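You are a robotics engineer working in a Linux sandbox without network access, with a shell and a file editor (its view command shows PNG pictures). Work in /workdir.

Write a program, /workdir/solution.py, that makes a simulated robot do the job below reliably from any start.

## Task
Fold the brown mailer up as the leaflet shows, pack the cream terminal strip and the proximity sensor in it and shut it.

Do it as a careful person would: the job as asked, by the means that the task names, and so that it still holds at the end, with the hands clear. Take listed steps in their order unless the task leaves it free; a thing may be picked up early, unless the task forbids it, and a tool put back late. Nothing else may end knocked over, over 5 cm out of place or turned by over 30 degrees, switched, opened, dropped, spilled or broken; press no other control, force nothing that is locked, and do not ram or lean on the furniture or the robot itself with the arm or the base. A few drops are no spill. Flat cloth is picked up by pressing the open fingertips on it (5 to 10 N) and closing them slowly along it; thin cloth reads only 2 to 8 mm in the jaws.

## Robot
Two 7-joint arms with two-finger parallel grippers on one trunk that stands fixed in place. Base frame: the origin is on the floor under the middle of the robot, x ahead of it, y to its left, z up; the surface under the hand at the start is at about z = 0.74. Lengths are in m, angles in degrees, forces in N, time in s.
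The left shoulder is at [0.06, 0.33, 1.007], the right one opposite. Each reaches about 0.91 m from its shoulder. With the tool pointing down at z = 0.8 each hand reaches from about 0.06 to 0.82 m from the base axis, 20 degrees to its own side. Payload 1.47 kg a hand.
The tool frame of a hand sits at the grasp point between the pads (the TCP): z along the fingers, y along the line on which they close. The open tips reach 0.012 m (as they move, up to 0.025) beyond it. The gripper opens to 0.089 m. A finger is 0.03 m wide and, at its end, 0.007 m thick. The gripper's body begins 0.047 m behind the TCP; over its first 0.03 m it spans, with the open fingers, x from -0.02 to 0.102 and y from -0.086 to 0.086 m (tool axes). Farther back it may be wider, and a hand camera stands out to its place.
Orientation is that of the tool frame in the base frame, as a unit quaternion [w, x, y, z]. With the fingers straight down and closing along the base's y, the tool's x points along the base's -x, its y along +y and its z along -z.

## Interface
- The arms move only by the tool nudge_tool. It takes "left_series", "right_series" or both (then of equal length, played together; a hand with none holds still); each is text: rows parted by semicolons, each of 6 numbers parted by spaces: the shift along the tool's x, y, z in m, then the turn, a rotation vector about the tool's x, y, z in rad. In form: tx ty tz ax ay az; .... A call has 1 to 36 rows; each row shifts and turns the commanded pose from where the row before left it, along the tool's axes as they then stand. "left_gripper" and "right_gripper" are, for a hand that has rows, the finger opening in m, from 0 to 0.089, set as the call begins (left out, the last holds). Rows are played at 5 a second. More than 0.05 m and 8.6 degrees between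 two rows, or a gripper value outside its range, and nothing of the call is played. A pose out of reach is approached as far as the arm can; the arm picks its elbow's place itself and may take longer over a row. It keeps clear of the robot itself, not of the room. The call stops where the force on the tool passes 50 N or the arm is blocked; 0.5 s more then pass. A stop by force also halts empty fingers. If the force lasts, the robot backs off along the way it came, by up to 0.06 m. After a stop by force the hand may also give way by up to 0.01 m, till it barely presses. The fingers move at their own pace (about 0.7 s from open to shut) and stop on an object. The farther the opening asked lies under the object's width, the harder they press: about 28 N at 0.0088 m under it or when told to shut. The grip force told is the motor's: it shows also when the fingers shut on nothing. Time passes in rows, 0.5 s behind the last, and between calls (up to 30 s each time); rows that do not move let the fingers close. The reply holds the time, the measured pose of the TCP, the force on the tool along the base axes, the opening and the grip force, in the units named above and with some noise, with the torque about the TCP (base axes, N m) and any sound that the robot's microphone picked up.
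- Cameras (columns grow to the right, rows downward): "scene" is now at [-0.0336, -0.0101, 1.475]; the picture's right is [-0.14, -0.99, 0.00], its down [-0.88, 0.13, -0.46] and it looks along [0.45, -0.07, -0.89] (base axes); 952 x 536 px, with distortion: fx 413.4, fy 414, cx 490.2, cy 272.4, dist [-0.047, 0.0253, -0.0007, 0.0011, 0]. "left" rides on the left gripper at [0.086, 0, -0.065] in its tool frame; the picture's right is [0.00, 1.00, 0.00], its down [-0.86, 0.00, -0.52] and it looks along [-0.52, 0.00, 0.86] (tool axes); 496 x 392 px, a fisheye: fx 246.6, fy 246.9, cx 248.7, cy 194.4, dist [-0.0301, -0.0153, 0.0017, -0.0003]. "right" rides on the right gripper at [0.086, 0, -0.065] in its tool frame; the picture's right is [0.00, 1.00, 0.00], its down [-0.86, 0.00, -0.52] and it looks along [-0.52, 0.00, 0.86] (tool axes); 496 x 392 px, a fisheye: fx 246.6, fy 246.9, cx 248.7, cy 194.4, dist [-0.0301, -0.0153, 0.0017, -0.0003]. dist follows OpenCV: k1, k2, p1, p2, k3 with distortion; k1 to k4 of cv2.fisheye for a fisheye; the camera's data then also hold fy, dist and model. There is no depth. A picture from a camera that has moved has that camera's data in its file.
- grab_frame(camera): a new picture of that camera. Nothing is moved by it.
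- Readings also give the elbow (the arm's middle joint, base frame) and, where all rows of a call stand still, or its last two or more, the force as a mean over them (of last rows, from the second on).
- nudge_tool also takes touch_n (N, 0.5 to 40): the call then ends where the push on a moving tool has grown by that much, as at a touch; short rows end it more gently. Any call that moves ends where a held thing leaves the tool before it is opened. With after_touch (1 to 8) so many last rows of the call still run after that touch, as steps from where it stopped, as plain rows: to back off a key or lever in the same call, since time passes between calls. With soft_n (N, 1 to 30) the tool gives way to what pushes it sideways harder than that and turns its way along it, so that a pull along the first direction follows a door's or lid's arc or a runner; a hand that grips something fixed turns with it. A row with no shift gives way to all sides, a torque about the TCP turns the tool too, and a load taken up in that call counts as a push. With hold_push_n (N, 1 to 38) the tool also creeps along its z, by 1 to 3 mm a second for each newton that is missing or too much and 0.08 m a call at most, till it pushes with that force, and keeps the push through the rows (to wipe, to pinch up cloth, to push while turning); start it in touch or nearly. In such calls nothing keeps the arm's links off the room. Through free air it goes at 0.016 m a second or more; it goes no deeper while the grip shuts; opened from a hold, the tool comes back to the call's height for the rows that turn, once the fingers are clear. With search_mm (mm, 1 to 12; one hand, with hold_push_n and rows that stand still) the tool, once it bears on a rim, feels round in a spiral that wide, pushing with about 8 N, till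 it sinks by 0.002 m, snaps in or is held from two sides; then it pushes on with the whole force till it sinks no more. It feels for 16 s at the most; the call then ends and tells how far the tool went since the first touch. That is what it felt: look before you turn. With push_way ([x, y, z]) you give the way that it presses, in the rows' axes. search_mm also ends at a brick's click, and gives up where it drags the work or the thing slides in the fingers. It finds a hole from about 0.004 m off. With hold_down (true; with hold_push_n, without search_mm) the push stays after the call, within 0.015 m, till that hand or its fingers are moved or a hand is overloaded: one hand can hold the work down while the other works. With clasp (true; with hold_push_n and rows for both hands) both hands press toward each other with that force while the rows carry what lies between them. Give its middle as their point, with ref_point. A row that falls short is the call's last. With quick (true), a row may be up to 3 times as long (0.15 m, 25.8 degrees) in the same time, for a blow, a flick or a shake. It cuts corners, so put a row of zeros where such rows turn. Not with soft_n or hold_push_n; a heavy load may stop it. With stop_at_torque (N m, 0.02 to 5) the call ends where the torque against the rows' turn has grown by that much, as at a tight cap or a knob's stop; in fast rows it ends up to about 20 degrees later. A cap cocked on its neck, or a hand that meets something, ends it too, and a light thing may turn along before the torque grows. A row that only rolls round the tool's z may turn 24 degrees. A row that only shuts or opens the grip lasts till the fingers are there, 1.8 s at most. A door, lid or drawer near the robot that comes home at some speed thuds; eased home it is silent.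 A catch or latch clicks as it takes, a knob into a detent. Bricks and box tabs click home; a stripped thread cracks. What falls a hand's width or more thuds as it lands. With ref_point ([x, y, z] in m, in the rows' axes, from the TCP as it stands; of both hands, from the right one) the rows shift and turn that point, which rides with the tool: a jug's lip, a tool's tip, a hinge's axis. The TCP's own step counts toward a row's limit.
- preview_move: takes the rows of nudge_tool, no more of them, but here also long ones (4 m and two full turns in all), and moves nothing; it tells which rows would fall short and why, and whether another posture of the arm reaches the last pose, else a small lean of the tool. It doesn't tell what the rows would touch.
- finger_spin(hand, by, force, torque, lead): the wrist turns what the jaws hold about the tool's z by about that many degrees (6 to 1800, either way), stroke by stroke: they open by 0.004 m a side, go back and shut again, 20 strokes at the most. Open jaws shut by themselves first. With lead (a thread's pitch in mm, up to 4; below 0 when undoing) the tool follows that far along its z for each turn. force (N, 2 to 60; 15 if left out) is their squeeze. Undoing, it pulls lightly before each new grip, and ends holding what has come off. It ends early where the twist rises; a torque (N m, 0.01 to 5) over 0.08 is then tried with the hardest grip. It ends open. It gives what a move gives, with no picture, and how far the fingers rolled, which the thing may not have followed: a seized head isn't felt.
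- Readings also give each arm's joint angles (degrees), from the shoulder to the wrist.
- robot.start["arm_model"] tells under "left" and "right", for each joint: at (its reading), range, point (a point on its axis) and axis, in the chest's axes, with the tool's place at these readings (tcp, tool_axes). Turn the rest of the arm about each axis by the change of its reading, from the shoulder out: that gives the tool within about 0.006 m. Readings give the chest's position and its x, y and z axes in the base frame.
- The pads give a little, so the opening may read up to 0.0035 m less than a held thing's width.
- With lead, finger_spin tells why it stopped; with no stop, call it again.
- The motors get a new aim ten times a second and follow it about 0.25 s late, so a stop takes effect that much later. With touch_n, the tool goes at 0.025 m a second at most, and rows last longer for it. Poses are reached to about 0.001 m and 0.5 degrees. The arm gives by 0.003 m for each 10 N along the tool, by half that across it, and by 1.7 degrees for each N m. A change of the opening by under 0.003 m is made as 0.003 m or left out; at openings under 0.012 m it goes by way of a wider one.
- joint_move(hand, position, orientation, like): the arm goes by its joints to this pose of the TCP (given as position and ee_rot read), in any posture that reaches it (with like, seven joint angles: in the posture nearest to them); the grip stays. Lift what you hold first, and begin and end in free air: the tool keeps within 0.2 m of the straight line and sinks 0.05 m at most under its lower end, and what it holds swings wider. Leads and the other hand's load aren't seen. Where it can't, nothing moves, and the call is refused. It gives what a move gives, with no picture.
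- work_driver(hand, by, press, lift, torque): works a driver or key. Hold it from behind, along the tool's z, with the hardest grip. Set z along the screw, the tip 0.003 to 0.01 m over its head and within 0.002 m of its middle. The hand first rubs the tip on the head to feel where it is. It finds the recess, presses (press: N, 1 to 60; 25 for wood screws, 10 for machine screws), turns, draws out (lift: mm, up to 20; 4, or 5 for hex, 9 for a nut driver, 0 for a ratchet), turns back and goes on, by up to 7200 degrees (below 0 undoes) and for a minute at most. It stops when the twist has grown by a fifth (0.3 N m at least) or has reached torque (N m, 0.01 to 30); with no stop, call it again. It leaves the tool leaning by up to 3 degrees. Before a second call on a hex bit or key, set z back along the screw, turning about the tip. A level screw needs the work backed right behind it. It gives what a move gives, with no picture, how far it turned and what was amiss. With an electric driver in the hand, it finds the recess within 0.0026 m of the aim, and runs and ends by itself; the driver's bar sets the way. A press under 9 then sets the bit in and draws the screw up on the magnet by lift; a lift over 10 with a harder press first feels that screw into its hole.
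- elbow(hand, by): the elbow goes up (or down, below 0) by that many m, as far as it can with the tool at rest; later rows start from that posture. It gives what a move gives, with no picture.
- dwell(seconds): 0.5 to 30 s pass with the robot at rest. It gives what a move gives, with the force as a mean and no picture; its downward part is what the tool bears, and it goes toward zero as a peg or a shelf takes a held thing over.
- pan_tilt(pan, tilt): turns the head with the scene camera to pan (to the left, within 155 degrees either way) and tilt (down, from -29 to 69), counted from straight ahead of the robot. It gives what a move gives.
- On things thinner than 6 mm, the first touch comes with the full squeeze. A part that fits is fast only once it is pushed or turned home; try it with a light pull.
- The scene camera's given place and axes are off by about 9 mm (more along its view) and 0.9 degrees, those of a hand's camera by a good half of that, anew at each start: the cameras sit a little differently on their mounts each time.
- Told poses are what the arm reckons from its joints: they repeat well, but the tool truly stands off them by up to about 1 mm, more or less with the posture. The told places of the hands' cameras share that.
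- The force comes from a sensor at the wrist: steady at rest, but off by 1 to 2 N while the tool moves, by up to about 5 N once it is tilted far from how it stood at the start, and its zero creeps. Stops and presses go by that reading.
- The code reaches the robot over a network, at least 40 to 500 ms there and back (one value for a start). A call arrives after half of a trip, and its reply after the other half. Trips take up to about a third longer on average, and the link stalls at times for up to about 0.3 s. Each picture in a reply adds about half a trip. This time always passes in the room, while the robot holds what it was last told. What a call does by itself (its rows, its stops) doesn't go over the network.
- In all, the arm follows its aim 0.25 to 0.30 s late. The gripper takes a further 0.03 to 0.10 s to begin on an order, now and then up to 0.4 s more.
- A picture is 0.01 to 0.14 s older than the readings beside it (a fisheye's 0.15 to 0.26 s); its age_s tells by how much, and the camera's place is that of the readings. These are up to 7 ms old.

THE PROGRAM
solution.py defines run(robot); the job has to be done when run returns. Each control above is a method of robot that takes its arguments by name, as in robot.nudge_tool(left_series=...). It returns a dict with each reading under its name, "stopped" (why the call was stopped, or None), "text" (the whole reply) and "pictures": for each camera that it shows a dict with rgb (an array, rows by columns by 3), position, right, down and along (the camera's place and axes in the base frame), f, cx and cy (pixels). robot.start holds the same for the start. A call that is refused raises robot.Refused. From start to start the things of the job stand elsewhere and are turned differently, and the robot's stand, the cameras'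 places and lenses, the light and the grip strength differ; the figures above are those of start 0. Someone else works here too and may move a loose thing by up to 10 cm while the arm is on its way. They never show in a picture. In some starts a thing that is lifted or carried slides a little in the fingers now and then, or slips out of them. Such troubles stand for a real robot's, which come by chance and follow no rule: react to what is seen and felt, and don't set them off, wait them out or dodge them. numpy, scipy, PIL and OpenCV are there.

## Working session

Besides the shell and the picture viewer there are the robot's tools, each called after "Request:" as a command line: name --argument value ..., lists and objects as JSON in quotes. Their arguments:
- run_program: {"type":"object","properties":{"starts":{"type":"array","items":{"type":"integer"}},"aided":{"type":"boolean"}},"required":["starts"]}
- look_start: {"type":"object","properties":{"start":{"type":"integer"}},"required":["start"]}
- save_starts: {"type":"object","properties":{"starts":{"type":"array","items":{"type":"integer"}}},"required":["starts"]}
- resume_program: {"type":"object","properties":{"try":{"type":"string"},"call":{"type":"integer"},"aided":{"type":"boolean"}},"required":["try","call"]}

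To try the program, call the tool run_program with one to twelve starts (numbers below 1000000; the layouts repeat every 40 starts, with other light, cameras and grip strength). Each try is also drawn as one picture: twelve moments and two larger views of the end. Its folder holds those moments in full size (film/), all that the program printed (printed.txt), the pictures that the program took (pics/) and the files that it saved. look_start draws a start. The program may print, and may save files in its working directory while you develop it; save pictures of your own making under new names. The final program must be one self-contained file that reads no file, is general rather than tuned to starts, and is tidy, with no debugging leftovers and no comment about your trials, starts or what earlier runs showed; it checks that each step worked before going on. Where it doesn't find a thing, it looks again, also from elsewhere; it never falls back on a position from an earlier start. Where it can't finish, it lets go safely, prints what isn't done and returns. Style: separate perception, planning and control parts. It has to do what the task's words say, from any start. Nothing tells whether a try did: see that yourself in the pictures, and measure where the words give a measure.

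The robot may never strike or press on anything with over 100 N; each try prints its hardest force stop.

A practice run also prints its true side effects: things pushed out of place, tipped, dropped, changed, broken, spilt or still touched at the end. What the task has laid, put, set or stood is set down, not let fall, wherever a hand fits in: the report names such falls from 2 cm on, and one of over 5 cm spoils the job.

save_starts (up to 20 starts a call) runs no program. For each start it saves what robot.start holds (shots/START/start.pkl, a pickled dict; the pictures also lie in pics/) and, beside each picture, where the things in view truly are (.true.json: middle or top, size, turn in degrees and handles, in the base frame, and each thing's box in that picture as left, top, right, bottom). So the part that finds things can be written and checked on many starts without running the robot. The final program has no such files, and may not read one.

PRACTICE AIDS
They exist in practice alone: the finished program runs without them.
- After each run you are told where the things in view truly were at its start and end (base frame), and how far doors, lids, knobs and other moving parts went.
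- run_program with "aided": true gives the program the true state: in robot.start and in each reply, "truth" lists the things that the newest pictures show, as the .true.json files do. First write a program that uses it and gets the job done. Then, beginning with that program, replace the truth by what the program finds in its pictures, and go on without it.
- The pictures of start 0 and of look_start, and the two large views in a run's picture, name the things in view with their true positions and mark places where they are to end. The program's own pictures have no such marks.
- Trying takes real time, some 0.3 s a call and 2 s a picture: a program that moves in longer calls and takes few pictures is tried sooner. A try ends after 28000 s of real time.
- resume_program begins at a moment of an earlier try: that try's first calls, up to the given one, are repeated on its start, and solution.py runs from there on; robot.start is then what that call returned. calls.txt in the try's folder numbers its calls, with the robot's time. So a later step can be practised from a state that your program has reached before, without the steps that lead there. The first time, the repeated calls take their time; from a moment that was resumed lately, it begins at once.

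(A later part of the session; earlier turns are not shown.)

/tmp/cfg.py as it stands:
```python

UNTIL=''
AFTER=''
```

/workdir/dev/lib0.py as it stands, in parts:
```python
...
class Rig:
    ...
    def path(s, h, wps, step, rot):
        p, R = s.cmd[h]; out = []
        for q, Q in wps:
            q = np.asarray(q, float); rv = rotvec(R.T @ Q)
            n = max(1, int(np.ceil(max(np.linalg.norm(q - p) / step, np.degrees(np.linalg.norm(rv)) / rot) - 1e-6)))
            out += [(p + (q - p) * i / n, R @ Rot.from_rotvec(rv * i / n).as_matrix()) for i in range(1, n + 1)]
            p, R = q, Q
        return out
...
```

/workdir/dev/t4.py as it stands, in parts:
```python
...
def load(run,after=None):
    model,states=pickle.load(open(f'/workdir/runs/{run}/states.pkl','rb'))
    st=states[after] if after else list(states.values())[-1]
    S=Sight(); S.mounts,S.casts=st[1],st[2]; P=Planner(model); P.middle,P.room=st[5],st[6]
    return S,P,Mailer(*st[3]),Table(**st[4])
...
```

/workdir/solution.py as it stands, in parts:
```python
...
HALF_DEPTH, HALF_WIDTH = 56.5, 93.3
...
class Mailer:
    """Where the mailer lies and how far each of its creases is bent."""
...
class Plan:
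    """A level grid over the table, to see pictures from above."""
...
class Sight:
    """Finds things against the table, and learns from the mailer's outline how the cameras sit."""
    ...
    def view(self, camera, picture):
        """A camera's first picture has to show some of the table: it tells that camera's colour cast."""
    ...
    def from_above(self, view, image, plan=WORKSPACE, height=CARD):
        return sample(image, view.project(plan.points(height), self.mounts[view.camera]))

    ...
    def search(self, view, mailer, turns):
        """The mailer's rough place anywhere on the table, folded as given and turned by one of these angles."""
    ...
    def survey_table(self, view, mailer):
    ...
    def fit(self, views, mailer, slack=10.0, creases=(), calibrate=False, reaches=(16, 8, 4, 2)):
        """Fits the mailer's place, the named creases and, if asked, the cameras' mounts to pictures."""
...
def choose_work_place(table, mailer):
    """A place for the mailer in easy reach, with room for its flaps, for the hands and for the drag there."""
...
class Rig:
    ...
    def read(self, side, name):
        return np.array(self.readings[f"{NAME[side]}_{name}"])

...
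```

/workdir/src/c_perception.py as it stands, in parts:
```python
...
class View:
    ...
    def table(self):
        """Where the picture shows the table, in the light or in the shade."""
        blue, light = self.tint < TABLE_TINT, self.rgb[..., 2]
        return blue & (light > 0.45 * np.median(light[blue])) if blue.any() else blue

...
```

View /tmp/m.png

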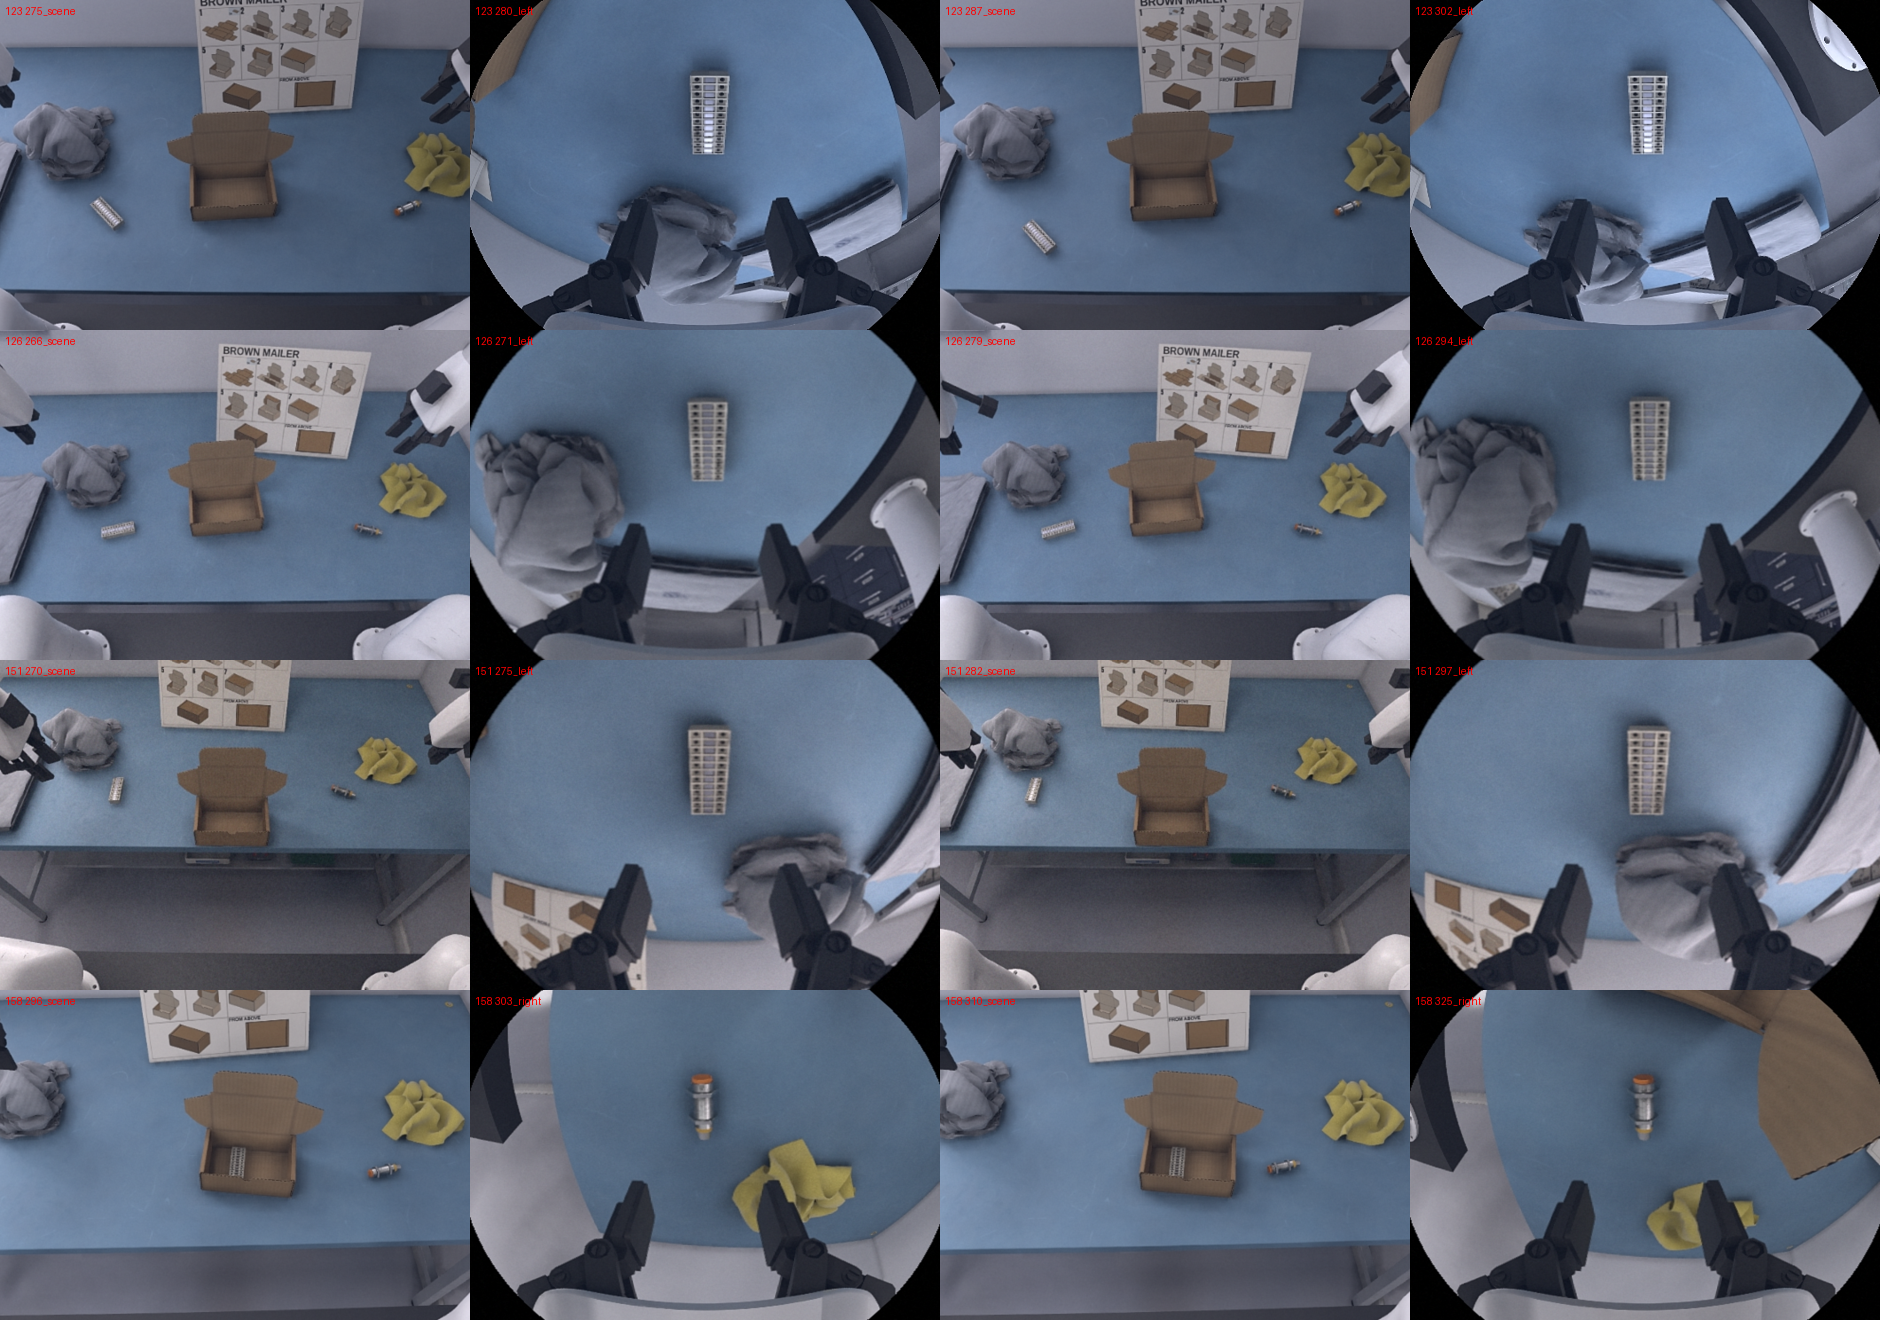

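```bash
cd /workdir; cat src/c_perception.py; grep -n "def choose_work_place" -A45 src/*.py
```

```text
# ======================================================================================
# Perception
# ======================================================================================

CARD_TINT, GREY_TINT, TABLE_TINT = 0.18, 0.12, 0.065
MOUNT_ERROR = {"scene": (6.0, 0.6), "left": (3.5, 0.35), "right": (3.5, 0.35)}


class View:
    """One picture with the camera that took it. Its tint is zero for the blue table and grows toward brown."""

    def __init__(self, camera, picture):
        self.camera = camera
        self.lens = {key: picture[key] for key in ("f", "fy", "cx", "cy", "dist", "model")}
        self.told = pose_of(1000 * np.asarray(picture["position"]),
                            np.column_stack([picture["right"], picture["down"], picture["along"]]))
        self.rgb = cv2.GaussianBlur(np.asarray(picture["rgb"], np.float32), (0, 0), 0.7)
        self.warmth = self.rgb[..., 0] - self.rgb[..., 2]
        self.tint = self.warmth / (self.rgb.sum(axis=2) + 12)

    def table(self):
        """Where the picture shows the table, in the light or in the shade."""
        blue, light = self.tint < TABLE_TINT, self.rgb[..., 2]
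        return blue & (light > 0.45 * np.median(light[blue])) if blue.any() else blue

    def place(self, mount):
        """The camera's pose once the error of its mount (shift, turn) is put right."""
        return self.told @ pose_of(mount[:3], Rotation.from_rotvec(np.radians(mount[3:6])).as_matrix())

    def project(self, points, mount):
        """Pixels of points; those outside the lens's field go far off the picture."""
        pose, k = self.place(mount), self.lens["dist"]
        x, y, z = np.moveaxis((points - pose[:3, 3]) @ pose[:3, :3], -1, 0)
        radius = np.hypot(x, y) + 1e-9
        angle = np.arctan2(radius, z)
        if self.lens["model"] == "fisheye":
            a2 = np.minimum(angle, 1.4) ** 2
            scale = angle * (1 + a2 * (k[0] + a2 * (k[1] + a2 * (k[2] + a2 * k[3])))) / radius
            u, v = x * scale, y * scale
        else:
            a, b = np.array([x, y]) * np.tan(np.minimum(angle, 1.1)) / radius
            r2 = a * a + b * b
            scale = 1 + r2 * (k[0] + r2 * (k[1] + r2 * k[4]))
            u = a * scale + 2 * k[2] * a * b + k[3] * (r2 + 2 * a * a)
            v = b * scale + k[2] * (r2 + 2 * b * b) + 2 * k[3] * a * b
        return np.stack([u * self.lens["f"] + self.lens["cx"], v * self.lens["fy"] + self.lens["cy"]], axis=-1)


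def sample(image, pixels):
    """An image's values at a two-dimensional array of pixels, zero off the image."""
    return cv2.remap(image, pixels.astype(np.float32), None, cv2.INTER_LINEAR)


@dataclass(frozen=True)
class Plan:
    """A level grid over the table, to see pictures from above."""
    x: float
    y: float
    rows: int
    columns: int
    cell: float

    @classmethod
    def around(cls, point, reach, cell):
        count = 2 * int(reach / cell) + 1
        return cls(point[0] - count // 2 * cell, point[1] - count // 2 * cell, count, count, cell)

    def points(self, height):
        rows, columns = np.mgrid[:self.rows, :self.columns]
        return np.dstack([*self.place(rows, columns), np.full(rows.shape, TABLE_Z + height)])

    def place(self, row, column):
        return self.x + row * self.cell, self.y + column * self.cell

    def pixels(self, points):
        return ((np.asarray(points)[..., :2] - (self.x, self.y)) / self.cell)[..., ::-1]


WORKSPACE = Plan(0, -760, 270, 380, 4.0)
WITHIN_REACH = Plan(130, -720, 280, 576, 2.5)


def fill(shape, loops, zoom=1):
    mask = np.zeros((shape[0] * zoom, shape[1] * zoom), np.uint8)
    for loop in loops:
        cv2.fillPoly(mask, [np.round(16 * (zoom * (loop + 0.5) - 0.5)).astype(np.int32)], 1, shift=4)
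    return mask


def disc(radius):
    return cv2.getStructuringElement(cv2.MORPH_ELLIPSE, (2 * radius + 1,) * 2)


def greyness(tint):
    return np.exp(-((tint - GREY_TINT) / 0.05) ** 2)


def detail(image):
    """An image without its smooth shading."""
    return image - cv2.GaussianBlur(image, (0, 0), 7)


def newly_grey(tints, earlier):
    """Where something grey has come to lie on the bare table, or on something of a warm colour."""
    return cv2.dilate(((greyness(tints) > 0.6) & (greyness(earlier) < 0.1)).astype(np.uint8), disc(2))


def match_part(image, plan, part, least, seen=np.asarray, ground=0.0):
    """The pose in which a part, on a ground of that tint, best fits an image on a plan; None if the score is too low.

    The image holds tints, or what the function seen makes of them. The best possible score is 1.
    """
    half = int(round((part.length / 2 + 14) / plan.cell))
    x, y = np.mgrid[-half:half + 1, -half:half + 1] * plan.cell
    image = image.astype(np.float32)

    def match(yaw):
        c, s = cos_sin(yaw)
        along, across = c * x + s * y, abs(c * y - s * x)
        tints = np.full(x.shape, ground, np.float32)
        for first, last, width, tint in part.looks:
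            tints[(first <= along) & (along < last) & (across < width / 2)] = tint
        template = cv2.GaussianBlur(seen(tints), (0, 0), 1.5 / plan.cell)
        near = ((abs(along) < part.length / 2 + 12) & (across < part.width / 2 + 12)).astype(np.float32)
        template = (template - template[near > 0].mean()) * near
        sums, squares, products = (cv2.filter2D(values, -1, kernel)[half:-half, half:-half]
                                   for values, kernel in ((image, near), (image ** 2, near), (image, template)))
        _, score, _, (column, row) = cv2.minMaxLoc(2 * products / (squares - sums ** 2 / near.sum() + (template ** 2).sum()))
        return score, yaw, plan.place(row + half, column + half)

    rough = max(match(yaw) for yaw in range(0, 360, 10))[1]
    score, yaw, place = max(match(yaw) for yaw in rough + np.arange(-7.5, 8, 1.5))
    return pose_of((*place, TABLE_Z), rz(yaw)) if score > least else None


@dataclass(frozen=True)
class Table:
    """The table's near edge, its two ends, and points on the low and the tall things that lie on it."""
    edge: float
    ends: tuple
    low: np.ndarray
    tall: np.ndarray


class Sight:
    """Finds things against the table, and learns from the mailer's outline how the cameras sit."""

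    def __init__(self):
        self.mounts = {camera: np.zeros(7) for camera in MOUNT_ERROR}
        self.casts = {}

    def view(self, camera, picture):
        """A camera's first picture has to show some of the table: it tells that camera's colour cast."""
        view = View(camera, picture)
        if camera not in self.casts:
            light = view.rgb.sum(axis=2)
            self.casts[camera] = np.percentile(cv2.blur(view.tint, (5, 5))[light > 0.6 * np.median(light)], 3)
        view.tint -= self.casts[camera]
        return view

    def from_above(self, view, image, plan=WORKSPACE, height=CARD):
        return sample(image, view.project(plan.points(height), self.mounts[view.camera]))

    def shadow(self, view, mailer, plan):
        """The part of the table that the mailer hides from a camera."""
        eye = view.place(self.mounts[view.camera])[:3, 3]
        loops = [eye + (rim - eye) * (eye[2] - TABLE_Z) / np.maximum(eye[2] - rim[:, 2:], 20) for rim in mailer.rims((0,))]
        return fill((plan.rows, plan.columns), [plan.pixels(loop) for loop in loops])

    def search(self, view, mailer, turns):
        """The mailer's rough place anywhere on the table, folded as given and turned by one of these angles."""
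        half, cell = 110, WORKSPACE.cell
        evidence = self.from_above(view, (view.tint > CARD_TINT).astype(np.float32) - view.table())
        evidence = cv2.copyMakeBorder(evidence, half, half, half, half, cv2.BORDER_CONSTANT)
        patch = Plan.around((mailer.x, mailer.y), half * cell, cell)
        found = []
        for yaw in mailer.yaw + np.asarray(turns):
            inside = self.shadow(view, replace(mailer, yaw=yaw), patch)
            template = (2.0 * inside - cv2.dilate(inside, disc(5))).astype(np.float32)
            _, score, _, (column, row) = cv2.minMaxLoc(cv2.matchTemplate(evidence, template, cv2.TM_CCORR))
            found.append((score / abs(template).sum(), *WORKSPACE.place(row, column), yaw))
        return Mailer(*max(found)[1:], mailer.folds)

    def agreement(self, view, mailer):
        """Of what is seen along the mailer's outline, the share that is card inside and table outside."""
        inside = fill(view.tint.shape, [view.project(rim, self.mounts[view.camera]) for rim in mailer.rims()])
        inside = cv2.morphologyEx(inside, cv2.MORPH_CLOSE, disc(2))
        inner = cv2.erode(inside, disc(2)) > cv2.erode(inside, disc(5))
        outer = cv2.dilate(inside, disc(5)) > cv2.dilate(inside, disc(2))
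        card, table = view.tint > CARD_TINT, view.table()
        right, wrong = card[inner].sum() + table[outer].sum(), table[inner].sum() + card[outer].sum()
        return right / max(right + wrong, 0.3 * (inner.sum() + outer.sum()), 1)

    def bare_table(self, view):
        """Two masks over the workspace: where the bare table is seen, and the table's whole top."""
        light = self.from_above(view, view.rgb[..., 2], height=0)
        bare = (self.from_above(view, view.tint, height=0) < TABLE_TINT) & (light > 0)
        lit = (bare & (light > 0.7 * np.median(light[bare]))).astype(np.uint8)
        _, labels, stats, _ = cv2.connectedComponentsWithStats(cv2.morphologyEx(lit, cv2.MORPH_OPEN, disc(6)))
        areas = stats[1:, cv2.CC_STAT_AREA]
        if not len(areas):
            raise Failed("the table is not in sight")
        large = np.isin(labels, 1 + np.flatnonzero(areas > areas.max() / 8))
        return bare, fill(bare.shape, [cv2.convexHull(cv2.findNonZero(large.astype(np.uint8)))[:, 0]])

    def survey_table(self, view, mailer):
        bare, top = self.bare_table(view)
        things = (cv2.erode(top, disc(3)) > bare) & ~cv2.dilate(self.shadow(view, mailer, WORKSPACE), disc(3)).astype(bool)
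        things = cv2.morphologyEx(things.astype(np.uint8), cv2.MORPH_OPEN, np.ones((2, 2)))
        _, labels, stats, _ = cv2.connectedComponentsWithStats(things)
        tall = stats[labels, cv2.CC_STAT_AREA] * WORKSPACE.cell ** 2 > 5000
        x, y = WORKSPACE.place(*np.nonzero(top))
        return Table(x[abs(y - mailer.y) < 150].min(), (y.min(), y.max()),
                     *(np.column_stack(WORKSPACE.place(*np.nonzero(things & kind))) for kind in (~tall, tall)))

    def tints_past(self, view, mailer, balls):
        """The tints of the table within reach, left blank where the mailer or a ball (x, y, z, radius) is in the way."""
        eye = view.place(self.mounts[view.camera])[:3, 3]
        rays = WITHIN_REACH.points(10) - eye
        rays /= np.linalg.norm(rays, axis=2, keepdims=True)
        middles = balls[:, :3] - eye
        hidden = ((middles ** 2).sum(axis=1) - (rays @ middles.T) ** 2 < (balls[:, 3] + 45) ** 2).any(axis=2)
        hidden |= cv2.dilate(self.shadow(view, mailer, WITHIN_REACH), disc(2)) > 0
        return np.where(hidden, np.nan, self.from_above(view, cv2.blur(view.tint, (3, 3)), WITHIN_REACH, 10))

    def part_on_table(self, view, part, mailer, plan, likely=None):
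        """The pose of a part's foot on the table, or None.

        On the bare table its tints tell it. Close to other things its grey has to do, but only where it is likely.
        """
        tint = self.from_above(view, np.minimum(view.tint, 0.45), plan, part.height / 2)
        tint[cv2.dilate(self.shadow(view, mailer, plan), disc(int(6 / plan.cell))) > 0] = 0
        foot = match_part(tint, plan, part, 0.78)
        if foot is None and likely is not None:
            return match_part(greyness(tint) * likely, plan, part, 0.5, greyness)
        return foot

    def parts_in_mailer(self, view, parts, mailer):
        """The poses, in the mailer's frame, of those of the parts that are seen in it from above.

        Card in the shade is as grey as they are, so the tints are first put right for the light.
        """
        plan = Plan.around((mailer.x, mailer.y), 150, 1.0)
        points, found = plan.points(0), {}
        free = within(points, mailer.frame, HALF_DEPTH + 1, WING_Y)
        tints = cv2.GaussianBlur(np.minimum(view.tint, 0.45) - 0.15 * np.log(view.rgb.sum(axis=2) + 12), (0, 0), 0.7)
        for part in parts:
            image = detail(self.from_above(view, tints, plan, CARD + 0.7 * part.height)) * free
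            foot = match_part(image, plan, part, 0.5, detail, 0.21)
            if foot is not None:
                free &= ~within(points, foot, part.length / 2 + 5, part.width / 2 + 5)
                found[part] = shifted(np.linalg.solve(mailer.frame, foot), (0, 0, CARD))
        return found

    def overhang(self, view, grip):
        """How far a held part reaches from the pose grip toward the camera, or None if the table is not behind it."""
        reach, across = np.mgrid[70:5:-0.5, -3:4]
        points = apply(grip, np.dstack([-reach, across, np.full(reach.shape, 2)]))
        tint = sample(view.tint, view.project(points, self.mounts[view.camera]))
        first = np.argmax(tint.mean(axis=1) > TABLE_TINT)
        return reach[first, 0] if first > 4 else None

    def match_outline(self, view, mailer, reach):
        """Pairs points of the mailer's outline with the nearest step from card to table in a picture.

        Gives the points' numbers, the pixels found and the outward normals there.
        """
        loops = [view.project(rim, self.mounts[view.camera]) for rim in mailer.rims()]
        zoom = 3
        mask = cv2.morphologyEx(fill(view.tint.shape, loops, zoom), cv2.MORPH_CLOSE, disc(2 * zoom)).astype(np.float32)
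        pixels = np.vstack(loops)
        along = np.vstack([np.roll(loop, -1, axis=0) - np.roll(loop, 1, axis=0) for loop in loops])
        normals = along[:, ::-1] * (1, -1) / (np.linalg.norm(along, axis=1, keepdims=True) + 1e-9)

        def beside(offsets):
            return pixels[:, None] + normals[:, None] * np.asarray(offsets)[:, None]

        covered = sample(mask, zoom * (beside([-4, -2, -0.6, 0.6, 2, 4]) + 0.5) - 0.5) > 0.5
        outward = covered[:, 1:3].all(axis=1) & ~covered[:, 3:].any(axis=1)
        inward = covered[:, 3:5].all(axis=1) & ~covered[:, :3].any(axis=1)
        in_picture = ((pixels > 4) & (pixels < np.array(view.tint.shape[::-1]) - 5)).all(axis=1)
        normals[inward] *= -1
        numbers = np.flatnonzero((outward | inward) & in_picture)
        pixels, normals = pixels[numbers], normals[numbers]
        if not len(numbers):
            return numbers, pixels, normals

        offsets = np.arange(-reach - 3, reach + 3.1, 0.5)
        tint, warmth = sample(view.tint, beside(offsets)), sample(view.warmth, beside(offsets))
        before, after = slice(0, -11), slice(11, None)
        middle = (warmth[:, before] + warmth[:, after]) / 2
        first, second = warmth[:, 5:-6] - middle, warmth[:, 6:-5] - middle
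        steps = (tint[:, before] > CARD_TINT) & (tint[:, after] < TABLE_TINT) & (first >= 0) & (second < 0)
        places = offsets[5:-6] + 0.5 * first / np.maximum(first - second, 1e-6)
        nearest = np.where(steps, abs(places), np.inf).argmin(axis=1)
        rows = np.arange(len(numbers))
        found = steps[rows, nearest]
        hits = pixels + normals * places[rows, nearest][:, None]
        return numbers[found], hits[found], normals[found]

    def fit(self, views, mailer, slack=10.0, creases=(), calibrate=False, reaches=(16, 8, 4, 2)):
        """Fits the mailer's place, the named creases and, if asked, the cameras' mounts to pictures."""
        cameras = sorted({view.camera for view in views}) if calibrate else []
        bends = [mailer.folds.get(name, 0) for name in creases]
        prior = np.r_[mailer.x, mailer.y, mailer.yaw, bends, np.zeros(7 * len(cameras))]
        spread = np.concatenate([[slack, slack, slack / 2], np.full(len(creases), 10.0)]
                                + [np.r_[np.repeat(MOUNT_ERROR[camera], 3), 0.5] for camera in cameras])

        def unpack(values):
            mounts = dict(zip(cameras, values[3 + len(creases):].reshape(-1, 7)))
            return Mailer(*values[:3], {**mailer.folds, **dict(zip(creases, values[3:]))}), {**self.mounts, **mounts}

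        def misses(values, matches):
            guess, mounts = unpack(values)
            points = np.vstack(guess.rims())
            return [((view.project(points[numbers], mounts[view.camera]) - hits) * normals).sum(axis=1) + mounts[view.camera][6]
                    for view, (numbers, hits, normals) in zip(views, matches)]

        values = prior.copy()
        for reach in reaches:
            matches = [self.match_outline(view, unpack(values)[0], reach) for view in views]
            for _ in range(3):
                weights = 0.5 / np.sqrt(1 + (np.concatenate(misses(values, matches)) / (reach / 4)) ** 2)
                values = least_squares(lambda v: np.r_[weights * np.concatenate(misses(v, matches)), (v - prior) / spread],
                                       values, method="lm", x_scale=spread, max_nfev=2 * len(values) + 4).x
            self.mounts = unpack(values)[1]
        return unpack(values)[0]
src/e_postures.py:7:def choose_work_place(table, mailer):
src/e_postures.py-8-    """A place for the mailer in easy reach, with room for its flaps, for the hands and for the drag there."""
src/e_postures.py-9-    def area_within(points, frame, boxes):
src/e_postures.py-10-        return np.any([within(points, frame, *box) for box in boxes], axis=0).sum() * WORKSPACE.cell ** 2
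src/e_postures.py-11-
src/e_postures.py-12-    def cost(place):
src/e_postures.py-13-        drag = [blend(mailer.frame, place.frame, share) for share in (0.25, 0.5, 0.75)]
src/e_postures.py-14-        swept = sum(area_within(table.low, frame, [(64, 232), (100, 146)]) for frame in drag)
src/e_postures.py-15-        crowded = (area_within(table.low, place.frame, [(75, 245), (135, 190)])
src/e_postures.py-16-                   + area_within(table.tall, place.frame, [(215, 170), (110, 330)]))
src/e_postures.py-17-        cramped = area_within(table.tall, place.frame, [(245, 200), (110, 470)])
src/e_postures.py-18-        awkward = ((place.x - 475) / 35) ** 2 + (place.y / 90) ** 2 + ((place.yaw - place.y / 25) / 5) ** 2
src/e_postures.py-19-        return awkward + swept / 200 + crowded / 100 + cramped / 3000
src/e_postures.py-20-
src/e_postures.py-21-    first = max(410, table.edge + HALF_DEPTH + 22)
src/e_postures.py-22-    places = product(first + np.arange(0, 110, 12), range(-180, 181, 15), (-6, 0, 6))
src/e_postures.py-23-    return min((Mailer(*place) for place in places), key=cost)
src/e_postures.py-24-
src/e_postures.py-25-
src/e_postures.py-26-ARM_RADII = np.array([60, 60, 62, 55, 50, 50, 55, 48, 45, 50, 42, 28])
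src/e_postures.py-27-HEAD_POST = (-70.0, 0.0, 40.0)
src/e_postures.py-28-
src/e_postures.py-29-
src/e_postures.py-30-def fold_margin(joints):
src/e_postures.py-31-    """How much farther the elbow can fold before the wrist meets the upper arm, whose housing bulges to one side."""
src/e_postures.py-32-    upper, fore = cos_sin(np.maximum(joints[:, [2, 4]], 0))[1].T ** 2
src/e_postures.py-33-    return 180 - upper * (12 + 11 * fore) - joints[:, 3]
src/e_postures.py-34-
src/e_postures.py-35-
src/e_postures.py-36-class Arm:
src/e_postures.py-37-    """An arm's kinematics, for many postures at once."""
src/e_postures.py-38-
src/e_postures.py-39-    def __init__(self, start, side):
src/e_postures.py-40-        model = start["arm_model"][NAME[side]]
src/e_postures.py-41-        chest = pose_of(1000 * np.array(start["chest position"]), np.array(start["chest axes"]).T)
src/e_postures.py-42-        axes = np.array(model["axis"]) @ chest[:3, :3].T
src/e_postures.py-43-        self.zero, self.limits = np.array(model["at"]), np.array(model["range"])
src/e_postures.py-44-        self.points = apply(chest, 1000 * np.array(model["point"]))
src/e_postures.py-45-        self.axes = axes / np.linalg.norm(axes, axis=1, keepdims=True)
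src/e_postures.py-46-        tool_axes = Rotation.from_matrix(np.array(model["tool_axes"]).T).as_matrix()
src/e_postures.py-47-        self.tool = chest @ pose_of(1000 * np.array(model["tcp"]), tool_axes)
src/e_postures.py-48-
src/e_postures.py-49-    def chain(self, joints):
src/e_postures.py-50-        """The tool's position and rotation, and the point and axis of each joint."""
src/e_postures.py-51-        rotation, shift, points, axes = np.tile(np.eye(3), (len(joints), 1, 1)), 0, [], []
src/e_postures.py-52-        for point, axis, change in zip(self.points, self.axes, np.radians(joints - self.zero).T):
```

```bash
cd /workdir; cat src/b_mailer.py; cat dev/b.sh; cat dev/v3.py; ls shots | tr '\n' ' '; ls shots/31 shots/31/pics 2>/dev/null
```

```text
# ======================================================================================
# The mailer
# ======================================================================================

CARD = 3.0
HALF_DEPTH, HALF_WIDTH = 56.5, 93.3
BACK_HEIGHT, SIDE_HEIGHT = 62.8, 67.0
EAR_Y, WING_Y = 90.0, 82.0
FRONT_EDGE, TUCK_CREASE, TUCK_EDGE = 117.4, 229.0, 284.7


def cutting_plan():
    """Each panel of the flat blank: its parent, a point and the axis of its crease, its outline."""
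    def mirrored(half):
        return half + [(x, -y) for x, y in reversed(half)]

    lid_x = HALF_DEPTH + BACK_HEIGHT
    front = [(-HALF_DEPTH, EAR_Y), (-FRONT_EDGE, EAR_Y), (-FRONT_EDGE, 10), (-FRONT_EDGE + 7, 7), (-FRONT_EDGE + 10, 1)]
    tuck = [(TUCK_CREASE, 76.7), (262, 76.7), (273, 73.5), (281, 65), (TUCK_EDGE, 53)]
    ear = [(59.5, EAR_Y), (59.5, 141), (100.5, 141), (113.8, 117.3), (116.2, EAR_Y)]
    wing = [(122, WING_Y), (124, 90), (128, 99), (135.5, 109), (148, 120.5), (168, 134.7), (202.5, 134.7), (220.5, WING_Y)]
    inner = [(52.5, 163.2), (49.3, 222.7), (39, 222.7), (37, 226), (21, 226), (19, 222.7)]
    plan = {
        "floor": (None, None, None, mirrored([(-HALF_DEPTH, HALF_WIDTH), (HALF_DEPTH, HALF_WIDTH)])),
        "front": ("floor", (-HALF_DEPTH, 0), (0, 1), mirrored(front)),
        "back": ("floor", (HALF_DEPTH, 0), (0, -1), mirrored([(HALF_DEPTH, EAR_Y), (lid_x, EAR_Y)])),
        "lid": ("back", (lid_x, 0), (0, -1), mirrored([(lid_x, WING_Y), (TUCK_CREASE, WING_Y)])),
        "tuck": ("lid", (TUCK_CREASE, 0), (0, -1), mirrored(tuck)),
    }
    for side, name in NAME.items():
        for part, parent, outline in (
                ("front ear", "front", [(-x, y) for x, y in ear]),
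                ("back ear", "back", ear),
                ("wing", "lid", wing),
                ("outer", "floor", [(-56.3, HALF_WIDTH), (-56.3, 156.3), (56.3, 156.3), (56.3, HALF_WIDTH)]),
                ("top", name + " outer", [(-53, 156.3), (-53, 163.2), (53, 163.2), (53, 156.3)]),
                ("inner", name + " top", inner + [(-x, y) for x, y in reversed(inner)])):
            crease = (0, side * outline[0][1])
            plan[f"{name} {part}"] = (parent, crease, (side, 0), [(x, side * y) for x, y in outline])
    return plan


PANELS = cutting_plan()
RIMS = {name: resample(panel[3], 5.0) for name, panel in PANELS.items()}


def panel_poses(folds):
    """Where each panel of the flat blank gets to, in the mailer's frame, with the creases so bent."""
    poses = {"floor": np.eye(4)}
    for name, (parent, point, axis, _) in PANELS.items():
        if parent:
            poses[name] = poses[parent] @ about(np.array([*point, CARD / 2]), turn((*axis, 0), folds.get(name, 0)))
    return poses


@dataclass(frozen=True)
class Mailer:
    """Where the mailer lies and how far each of its creases is bent."""
    x: float
    y: float
    yaw: float
    folds: dict = field(default_factory=dict)

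    @property
    def frame(self):
        return pose_of((self.x, self.y, TABLE_Z), rz(self.yaw))

    def folded(self, folds):
        return replace(self, folds={**self.folds, **folds})

    def rims(self, heights=(0, CARD)):
        """The outline of each panel, at these depths in the card, as loops of points."""
        frame = self.frame
        return [apply(frame @ pose, np.c_[RIMS[name], np.full(len(RIMS[name]), height)])
                for name, pose in panel_poses(self.folds).items() for height in heights]


# ======================================================================================
# The parts
# ======================================================================================

@dataclass(frozen=True)
class Part:
    """A part to be packed: its size, where along it to grip, its side of the mailer, and how it looks.

    The looks are stretches along the part, each with its two ends, its width and its tint.
    """
    name: str
    length: float
    width: float
    height: float
    grip_at: float
    side: int
    looks: tuple

    def corners(self, foot):
        return apply(foot, [(x * self.length / 2, y * self.width / 2, 0) for x in (-1, 1) for y in (-1, 1)])


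PARTS = (Part("terminal strip", 88, 30, 16, 0, LEFT, ((-44, 44, 32, 0.11),)),
         Part("proximity sensor", 71, 28, 24, -6, RIGHT,
              ((-35, -28, 18, 0.4), (-28, 19, 20, 0.1), (19, 26, 15, 0.3), (26, 36, 12, 0.09))))
#!/bin/bash
# b.sh final | b.sh [until] [run after]
cd /workdir
if [ "$1" = final ]; then cat src/[a-z]_*.py > solution.py; else
python3 - "$@" <<'PY' > /tmp/cfg.py
import sys,pickle,base64
a=sys.argv[1:]+['']*3
print('\nUNTIL=%r\nAFTER=%r'%(a[0],a[2]))
if a[2]:
    model,st=pickle.load(open('runs/%s/states.pkl'%a[1],'rb'))
    print('STATE=%r'%base64.b64encode(pickle.dumps((model,st[a[2]])))); print('resume at call',st[a[2]][0],file=sys.stderr)
PY
cat src/[a-z]_*.py /tmp/cfg.py dev/hook.py > solution.py; fi
python3 -m py_compile solution.py
import sys,glob,cv2,numpy as np
tiles=[]
for d in sorted(glob.glob(f'runs/{sys.argv[1]}_start*'),key=lambda d:int(d.split('start')[1])):
    hands=sorted(f for f in glob.glob(d+'/pics/*.png') if 'scene' not in f)
    a=cv2.imread(hands[-5])[20:300,108:388]; b=cv2.imread(hands[-1]); b=cv2.resize(b[30:330,98:398],(280,280))
    t=np.hstack([a,b]); t=(255*(t/255)**.7).astype(np.uint8); t=cv2.resize(t,None,fx=.9,fy=.9,interpolation=cv2.INTER_AREA)
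    cv2.putText(t,d.split('start')[1],(5,20),0,.7,(0,255,255),2); tiles.append(t)
while len(tiles)%3: tiles.append(tiles[0]*0)
cv2.imwrite('/tmp/v.png',np.vstack([np.hstack(tiles[i:i+3]) for i in range(0,len(tiles),3)]))
0 1 10 11 12 13 14 15 16 17 18 19 2 20 21 22 23 24 25 26 27 28 29 3 30 31 32 33 34 35 36 37 38 39 4 5 6 7 8 9 shots/31:
pics
start.pkl

shots/31/pics:
000_left.json
000_left.png
000_left.true.json
000_right.json
000_right.png
000_right.true.json
000_scene.json
000_scene.png
000_scene.true.json
```

```bash
cd /workdir; cat > /tmp/edge.py <<'E'
import sys,glob,json,cv2,numpy as np
sys.path.insert(0,'/workdir')
import solution as S
def pic(f):
    d=json.load(open(f[:-4]+'.json')); d['rgb']=cv2.imread(f)[...,::-1]; return d
tiles=[]
for d in sorted(glob.glob(f'runs/{sys.argv[1]}_start*'),key=lambda d:int(d.split('start')[1])):
    fs=sorted(glob.glob(d+'/pics/*scene.png'))
    sight=S.Sight(); v=sight.view('scene',pic(fs[1]))
    m=sight.fit([v],sight.search(v,S.Mailer(450,0,0),range(-75,76,3)),30)
    t=sight.survey_table(v,m); g=S.choose_work_place(t,m)
    print(d,'edge %.0f'%t.edge,'blank %.0f %.0f %.0f'%(m.x,m.y,m.yaw),'goal %.0f %.0f %.0f'%(g.x,g.y,g.yaw))
    last=sight.view('scene',pic(fs[-1]))
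    plan=S.Plan(g.x-170,g.y-170,300,340,1.0)
    im=sight.from_above(last,last.rgb,plan,0)[::-1,::-1,::-1]
    im=(255*(im/255)**.7).astype(np.uint8).copy()
    r=int(299-(t.edge-plan.x))
    if 0<=r<300: cv2.line(im,(0,r),(40,r),(0,0,255),1); cv2.line(im,(300,r),(340,r),(0,0,255),1)
    cv2.putText(im,d.split('start')[1],(5,20),0,.7,(0,255,255),2); tiles.append(im)
while len(tiles)%4: tiles.append(tiles[0]*0)
cv2.imwrite('/tmp/v.png',np.vstack([np.hstack(tiles[i:i+4]) for i in range(0,len(tiles),4)]))
E
python3 /tmp/edge.py 057
```

```text
runs/057_start120 edge 188 blank 333 30 13 goal 434 30 0
runs/057_start123 edge 180 blank 380 -80 11 goal 434 0 0
runs/057_start126 edge 192 blank 394 -47 -3 goal 434 30 6
runs/057_start129 edge 196 blank 353 -186 -15 goal 434 -150 0
runs/057_start132 edge 260 blank 462 -125 -21 goal 458 -15 0
runs/057_start135 edge 188 blank 366 53 10 goal 434 90 6
runs/057_start137 edge 180 blank 343 -137 -19 goal 422 -75 0
runs/057_start141 edge 220 blank 413 -163 -18 goal 458 -90 0
runs/057_start144 edge 284 blank 466 -46 -4 goal 470 0 0
runs/057_start147 edge 196 blank 376 -105 4 goal 422 -30 0
runs/057_start151 edge 424 blank 552 -3 6 goal 502 0 0
runs/057_start158 edge 272 blank 414 -37 12 goal 458 -30 -6
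```

View /tmp/v.png

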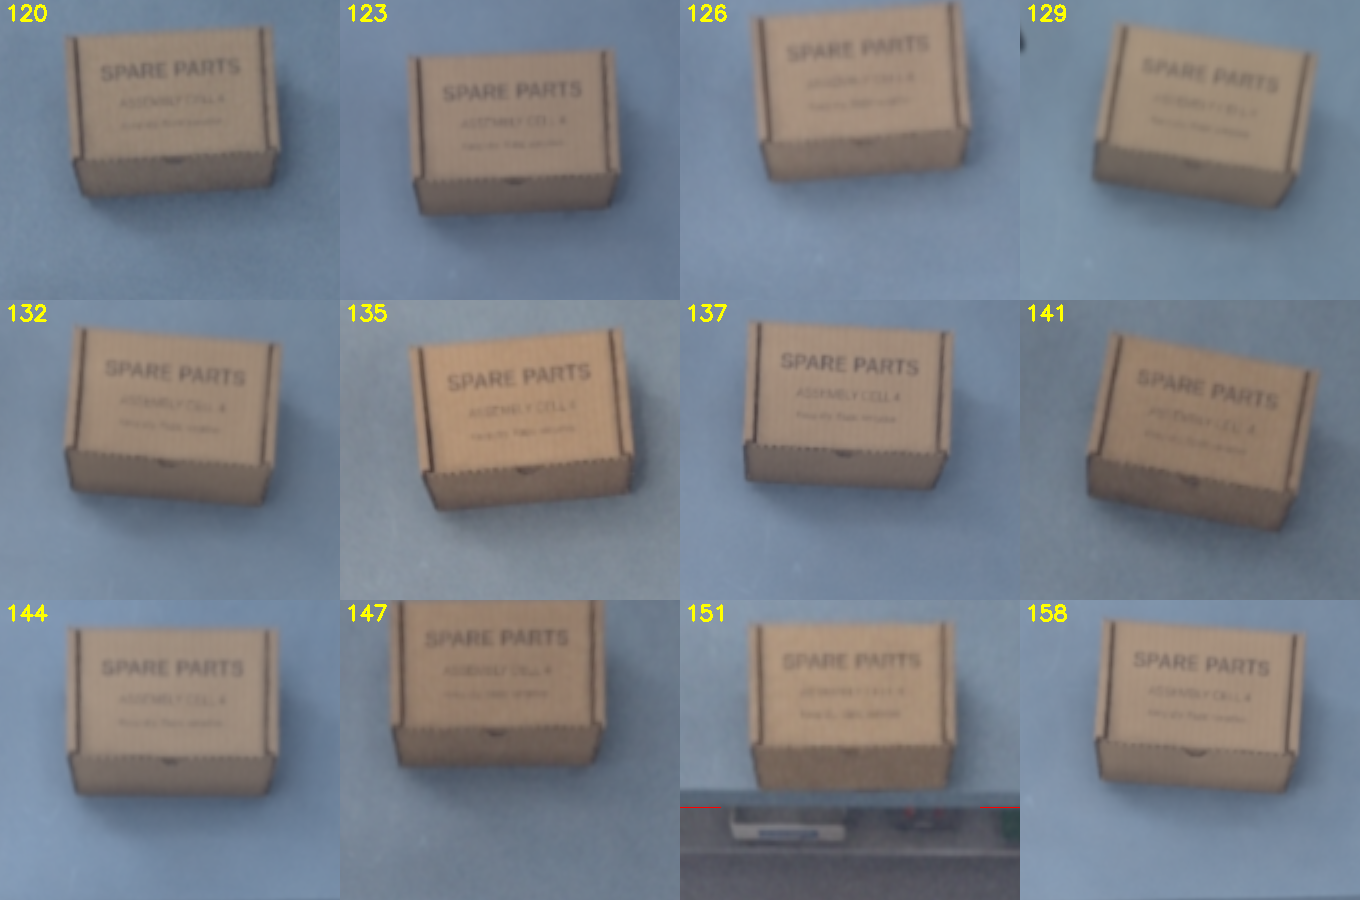

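```bash
cd /workdir; cat > /tmp/edges.py <<'E'
import sys,glob,json,cv2,numpy as np
sys.path.insert(0,'/workdir')
import solution as S
from multiprocessing import Pool
def pic(f):
    d=json.load(open(f[:-4]+'.json')); d['rgb']=cv2.imread(f)[...,::-1]; return d
def one(n):
    sight=S.Sight(); v=sight.view('scene',pic(f'shots/{n}/pics/000_scene.png'))
    m=sight.fit([v],sight.search(v,S.Mailer(450,0,0),range(-75,76,3)),30)
    t=sight.survey_table(v,m); g=S.choose_work_place(t,m)
    return n,t.edge,m.x,m.y,m.yaw,g.x,g.y,g.yaw
cv2.setNumThreads(1)
with Pool(4) as p:
    for r in sorted(p.map(one,range(40)),key=lambda r:-r[1])[:14]: print('%d edge %.0f blank %.0f %.0f %.0f goal %.0f %.0f %.0f'%r)
E
python3 /tmp/edges.py; cat dev/dry.py | head -60; nproc
```

```text
4 edge 432 blank 583 -28 1 goal 510 0 0
16 edge 428 blank 603 18 18 goal 506 0 0
29 edge 420 blank 569 -37 -7 goal 498 0 0
31 edge 420 blank 552 -14 6 goal 498 -15 0
18 edge 320 blank 466 -53 3 goal 470 0 0
12 edge 292 blank 489 -116 -21 goal 470 -15 0
30 edge 292 blank 465 -252 24 goal 446 -75 0
14 edge 284 blank 496 -84 10 goal 470 30 0
25 edge 284 blank 434 -64 2 goal 458 15 0
39 edge 284 blank 461 -75 13 goal 470 0 0
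10 edge 280 blank 422 -45 28 goal 458 15 0
24 edge 280 blank 461 -43 -3 goal 458 0 0
33 edge 280 blank 408 -120 17 goal 458 -60 0
37 edge 252 blank 451 -70 -5 goal 470 75 6
"""Kinematic dry run of the job's planning on a fake robot."""
import pickle,json,glob,time,sys,copy
exec(''.join(open(f).read() for f in sorted(glob.glob('/workdir/src/[a-z]_*.py'))))
np.set_printoptions(suppress=True,precision=1,linewidth=200)
def truth(n):
    T={}
    for f in glob.glob(f'/workdir/shots/{n}/pics/*.true.json'):
        d=json.load(open(f))
        for t in (d if isinstance(d,list) else d.get('things',d)): T[t['name']]=t
    return T
class Fake:
    class Refused(Exception): pass
    def __init__(s,n):
        s.start=pickle.load(open(f'/workdir/shots/{n}/start.pkl','rb')); s.arms={k:Arm(s.start,k) for k in NAME}
        s.q={k:np.array(s.start[NAME[k]+'_joint angles']) for k in NAME}; s.miss=0; s.start.update(s.reply())
    def pose(s,k):
        p,R,_,_=s.arms[k].chain(s.q[k][None]); return pose_of(p[0],R[0])
    def reply(s,stopped=None):
        r={'stopped':stopped,'text':'heard: click'}
        for k,n in NAME.items():
            P=s.pose(k); x,y,z,w=Rotation.from_matrix(P[:3,:3]).as_quat()
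            r.update({n+'_position':P[:3,3]/1000,n+'_ee_rot':[w,x,y,z],n+'_opening':.003,n+'_wrist_force':np.random.randn(3),n+'_joint angles':s.q[k].copy()})
        return r
    def nudge_tool(s,touch_n=None,**a):
        for k,n in NAME.items():
            if n+'_series' in a:
                P=s.pose(k); rows=a[n+'_series'].split(';')
                for row in rows[:max(1,len(rows)-2)] if touch_n else rows:
                    v=np.array(row.split(),float); P=P@pose_of(1000*v[:3],Rotation.from_rotvec(v[3:]).as_matrix())
                    q,miss=s.arms[k].solve(s.q[k][None],P,5); s.q[k]=q[0]; s.watch(k,miss[0])
        return s.reply('touch' if touch_n and touch_n!=8 else None)
    def watch(s,k,miss):
        if not hasattr(s,'P'): return
        w=s.P.wants(k,s.q[k][None],s.q[-k])[0]
        for t,v in (('other',45-12*w[1]),('body',50-25*w[0]),('limit',20-8*w[4]),('fold',8-3*w[7]),('miss',-miss)):
            if v<s.worst.get(t,(1e9,))[0]: s.worst[t]=(v,s.tag)
    def joint_move(s,hand,position,orientation,like):
        k=LEFT if hand=='left' else RIGHT; q=np.array(like); p,R,_,_=s.arms[k].chain(q[None])
        s.q[k]=s.arms[k].solve(q[None]+(np.random.uniform(-6,6),0,0,0,0,0,0),pose_of(p[0],R[0]),5)[0][0]; return s.reply()
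    def preview_move(s,**a): return {'text':'','stopped':None}
    def dwell(s,**a): return s.reply()
    pan_tilt=dwell
holds_card=lambda *a: True
holds=lambda *a: True
TERMS='body other room height limit elbow wrist fold'.split()
def why(P,side,option,frame,others):
    """The worst term of each kind along an option's way."""
    arm=P.arms[side]; q=option.at_home[None]; other=others[None]; p0,R0,_,_=arm.chain(q); pose=pose_of(p0[0],R0[0]); out={}
    for name,leg in option.way.items():
        other=others.get(name,other)
        for p in densify(pose,[frame@x for x in leg],40,10):
            q,miss=arm.solve(q,p,3); w=np.r_[P.wants(side,q,other)[0],np.sqrt(2*miss[0])]
            for t,v in zip(TERMS+['miss'],w):
                if v>out.get(t,(0.8,))[0]: out[t]=(v,name)
        pose=frame@leg[-1]
    return ' '.join('%s %.0f@%s'%(t,v*v,n) for t,(v,n) in out.items())
class Dry(Job):
    def __init__(s,n,place=None):
        s.fake=Fake(n); super().__init__(s.fake); s.T=truth(n); s.log=[]
        m=s.T['brown mailer']; s.mailer=Mailer(1000*m['centre'][0],1000*m['centre'][1],(m['yaw']+180)%180-90)
2
```

```bash
cd /workdir; python3 - <<'E'
p='src/e_postures.py'; s=open(p).read()
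s=s.replace("first = max(410, table.edge + HALF_DEPTH + 22)","first = max(410, table.edge + EDGE_MARGIN + HALF_DEPTH)")
s=s.replace("def choose_work_place(table, mailer):","EDGE_MARGIN = 38\n\n\ndef choose_work_place(table, mailer):",1)
open(p,'w').write(s)
p='src/c_perception.py'; s=open(p).read()
s=s.replace('''"""The table's near edge, its two ends, and points on the low and the tall things that lie on it."""''','''"""The table's near edge (at the foot of its front face), its two ends, and points on the low and the tall things on it."""''')
open(p,'w').write(s)
E
dev/b.sh final; diff dev/final_v1.py solution.py; sed -n 1,12p src/e_postures.py; awk '{ if (length($0)>m) m=length($0) } END {print m}' solution.py dev/final_v1.py; md5sum solution.py
```

```text
352c352
<     """The table's near edge, its two ends, and points on the low and the tall things that lie on it."""
---
>     """The table's near edge (at the foot of its front face), its two ends, and points on the low and the tall things on it."""
908a909,911
> EDGE_MARGIN = 38
> 
> 
923c926
<     first = max(410, table.edge + HALF_DEPTH + 22)
---
>     first = max(410, table.edge + EDGE_MARGIN + HALF_DEPTH)


# ======================================================================================
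# Planning: where to work, and the postures of the arms
# ======================================================================================

EDGE_MARGIN = 38


def choose_work_place(table, mailer):
    """A place for the mailer in easy reach, with room for its flaps, for the hands and for the drag there."""
    def area_within(points, frame, boxes):
128
14c3e4ad0629659145c8f4bef09e95a9  solution.py
```

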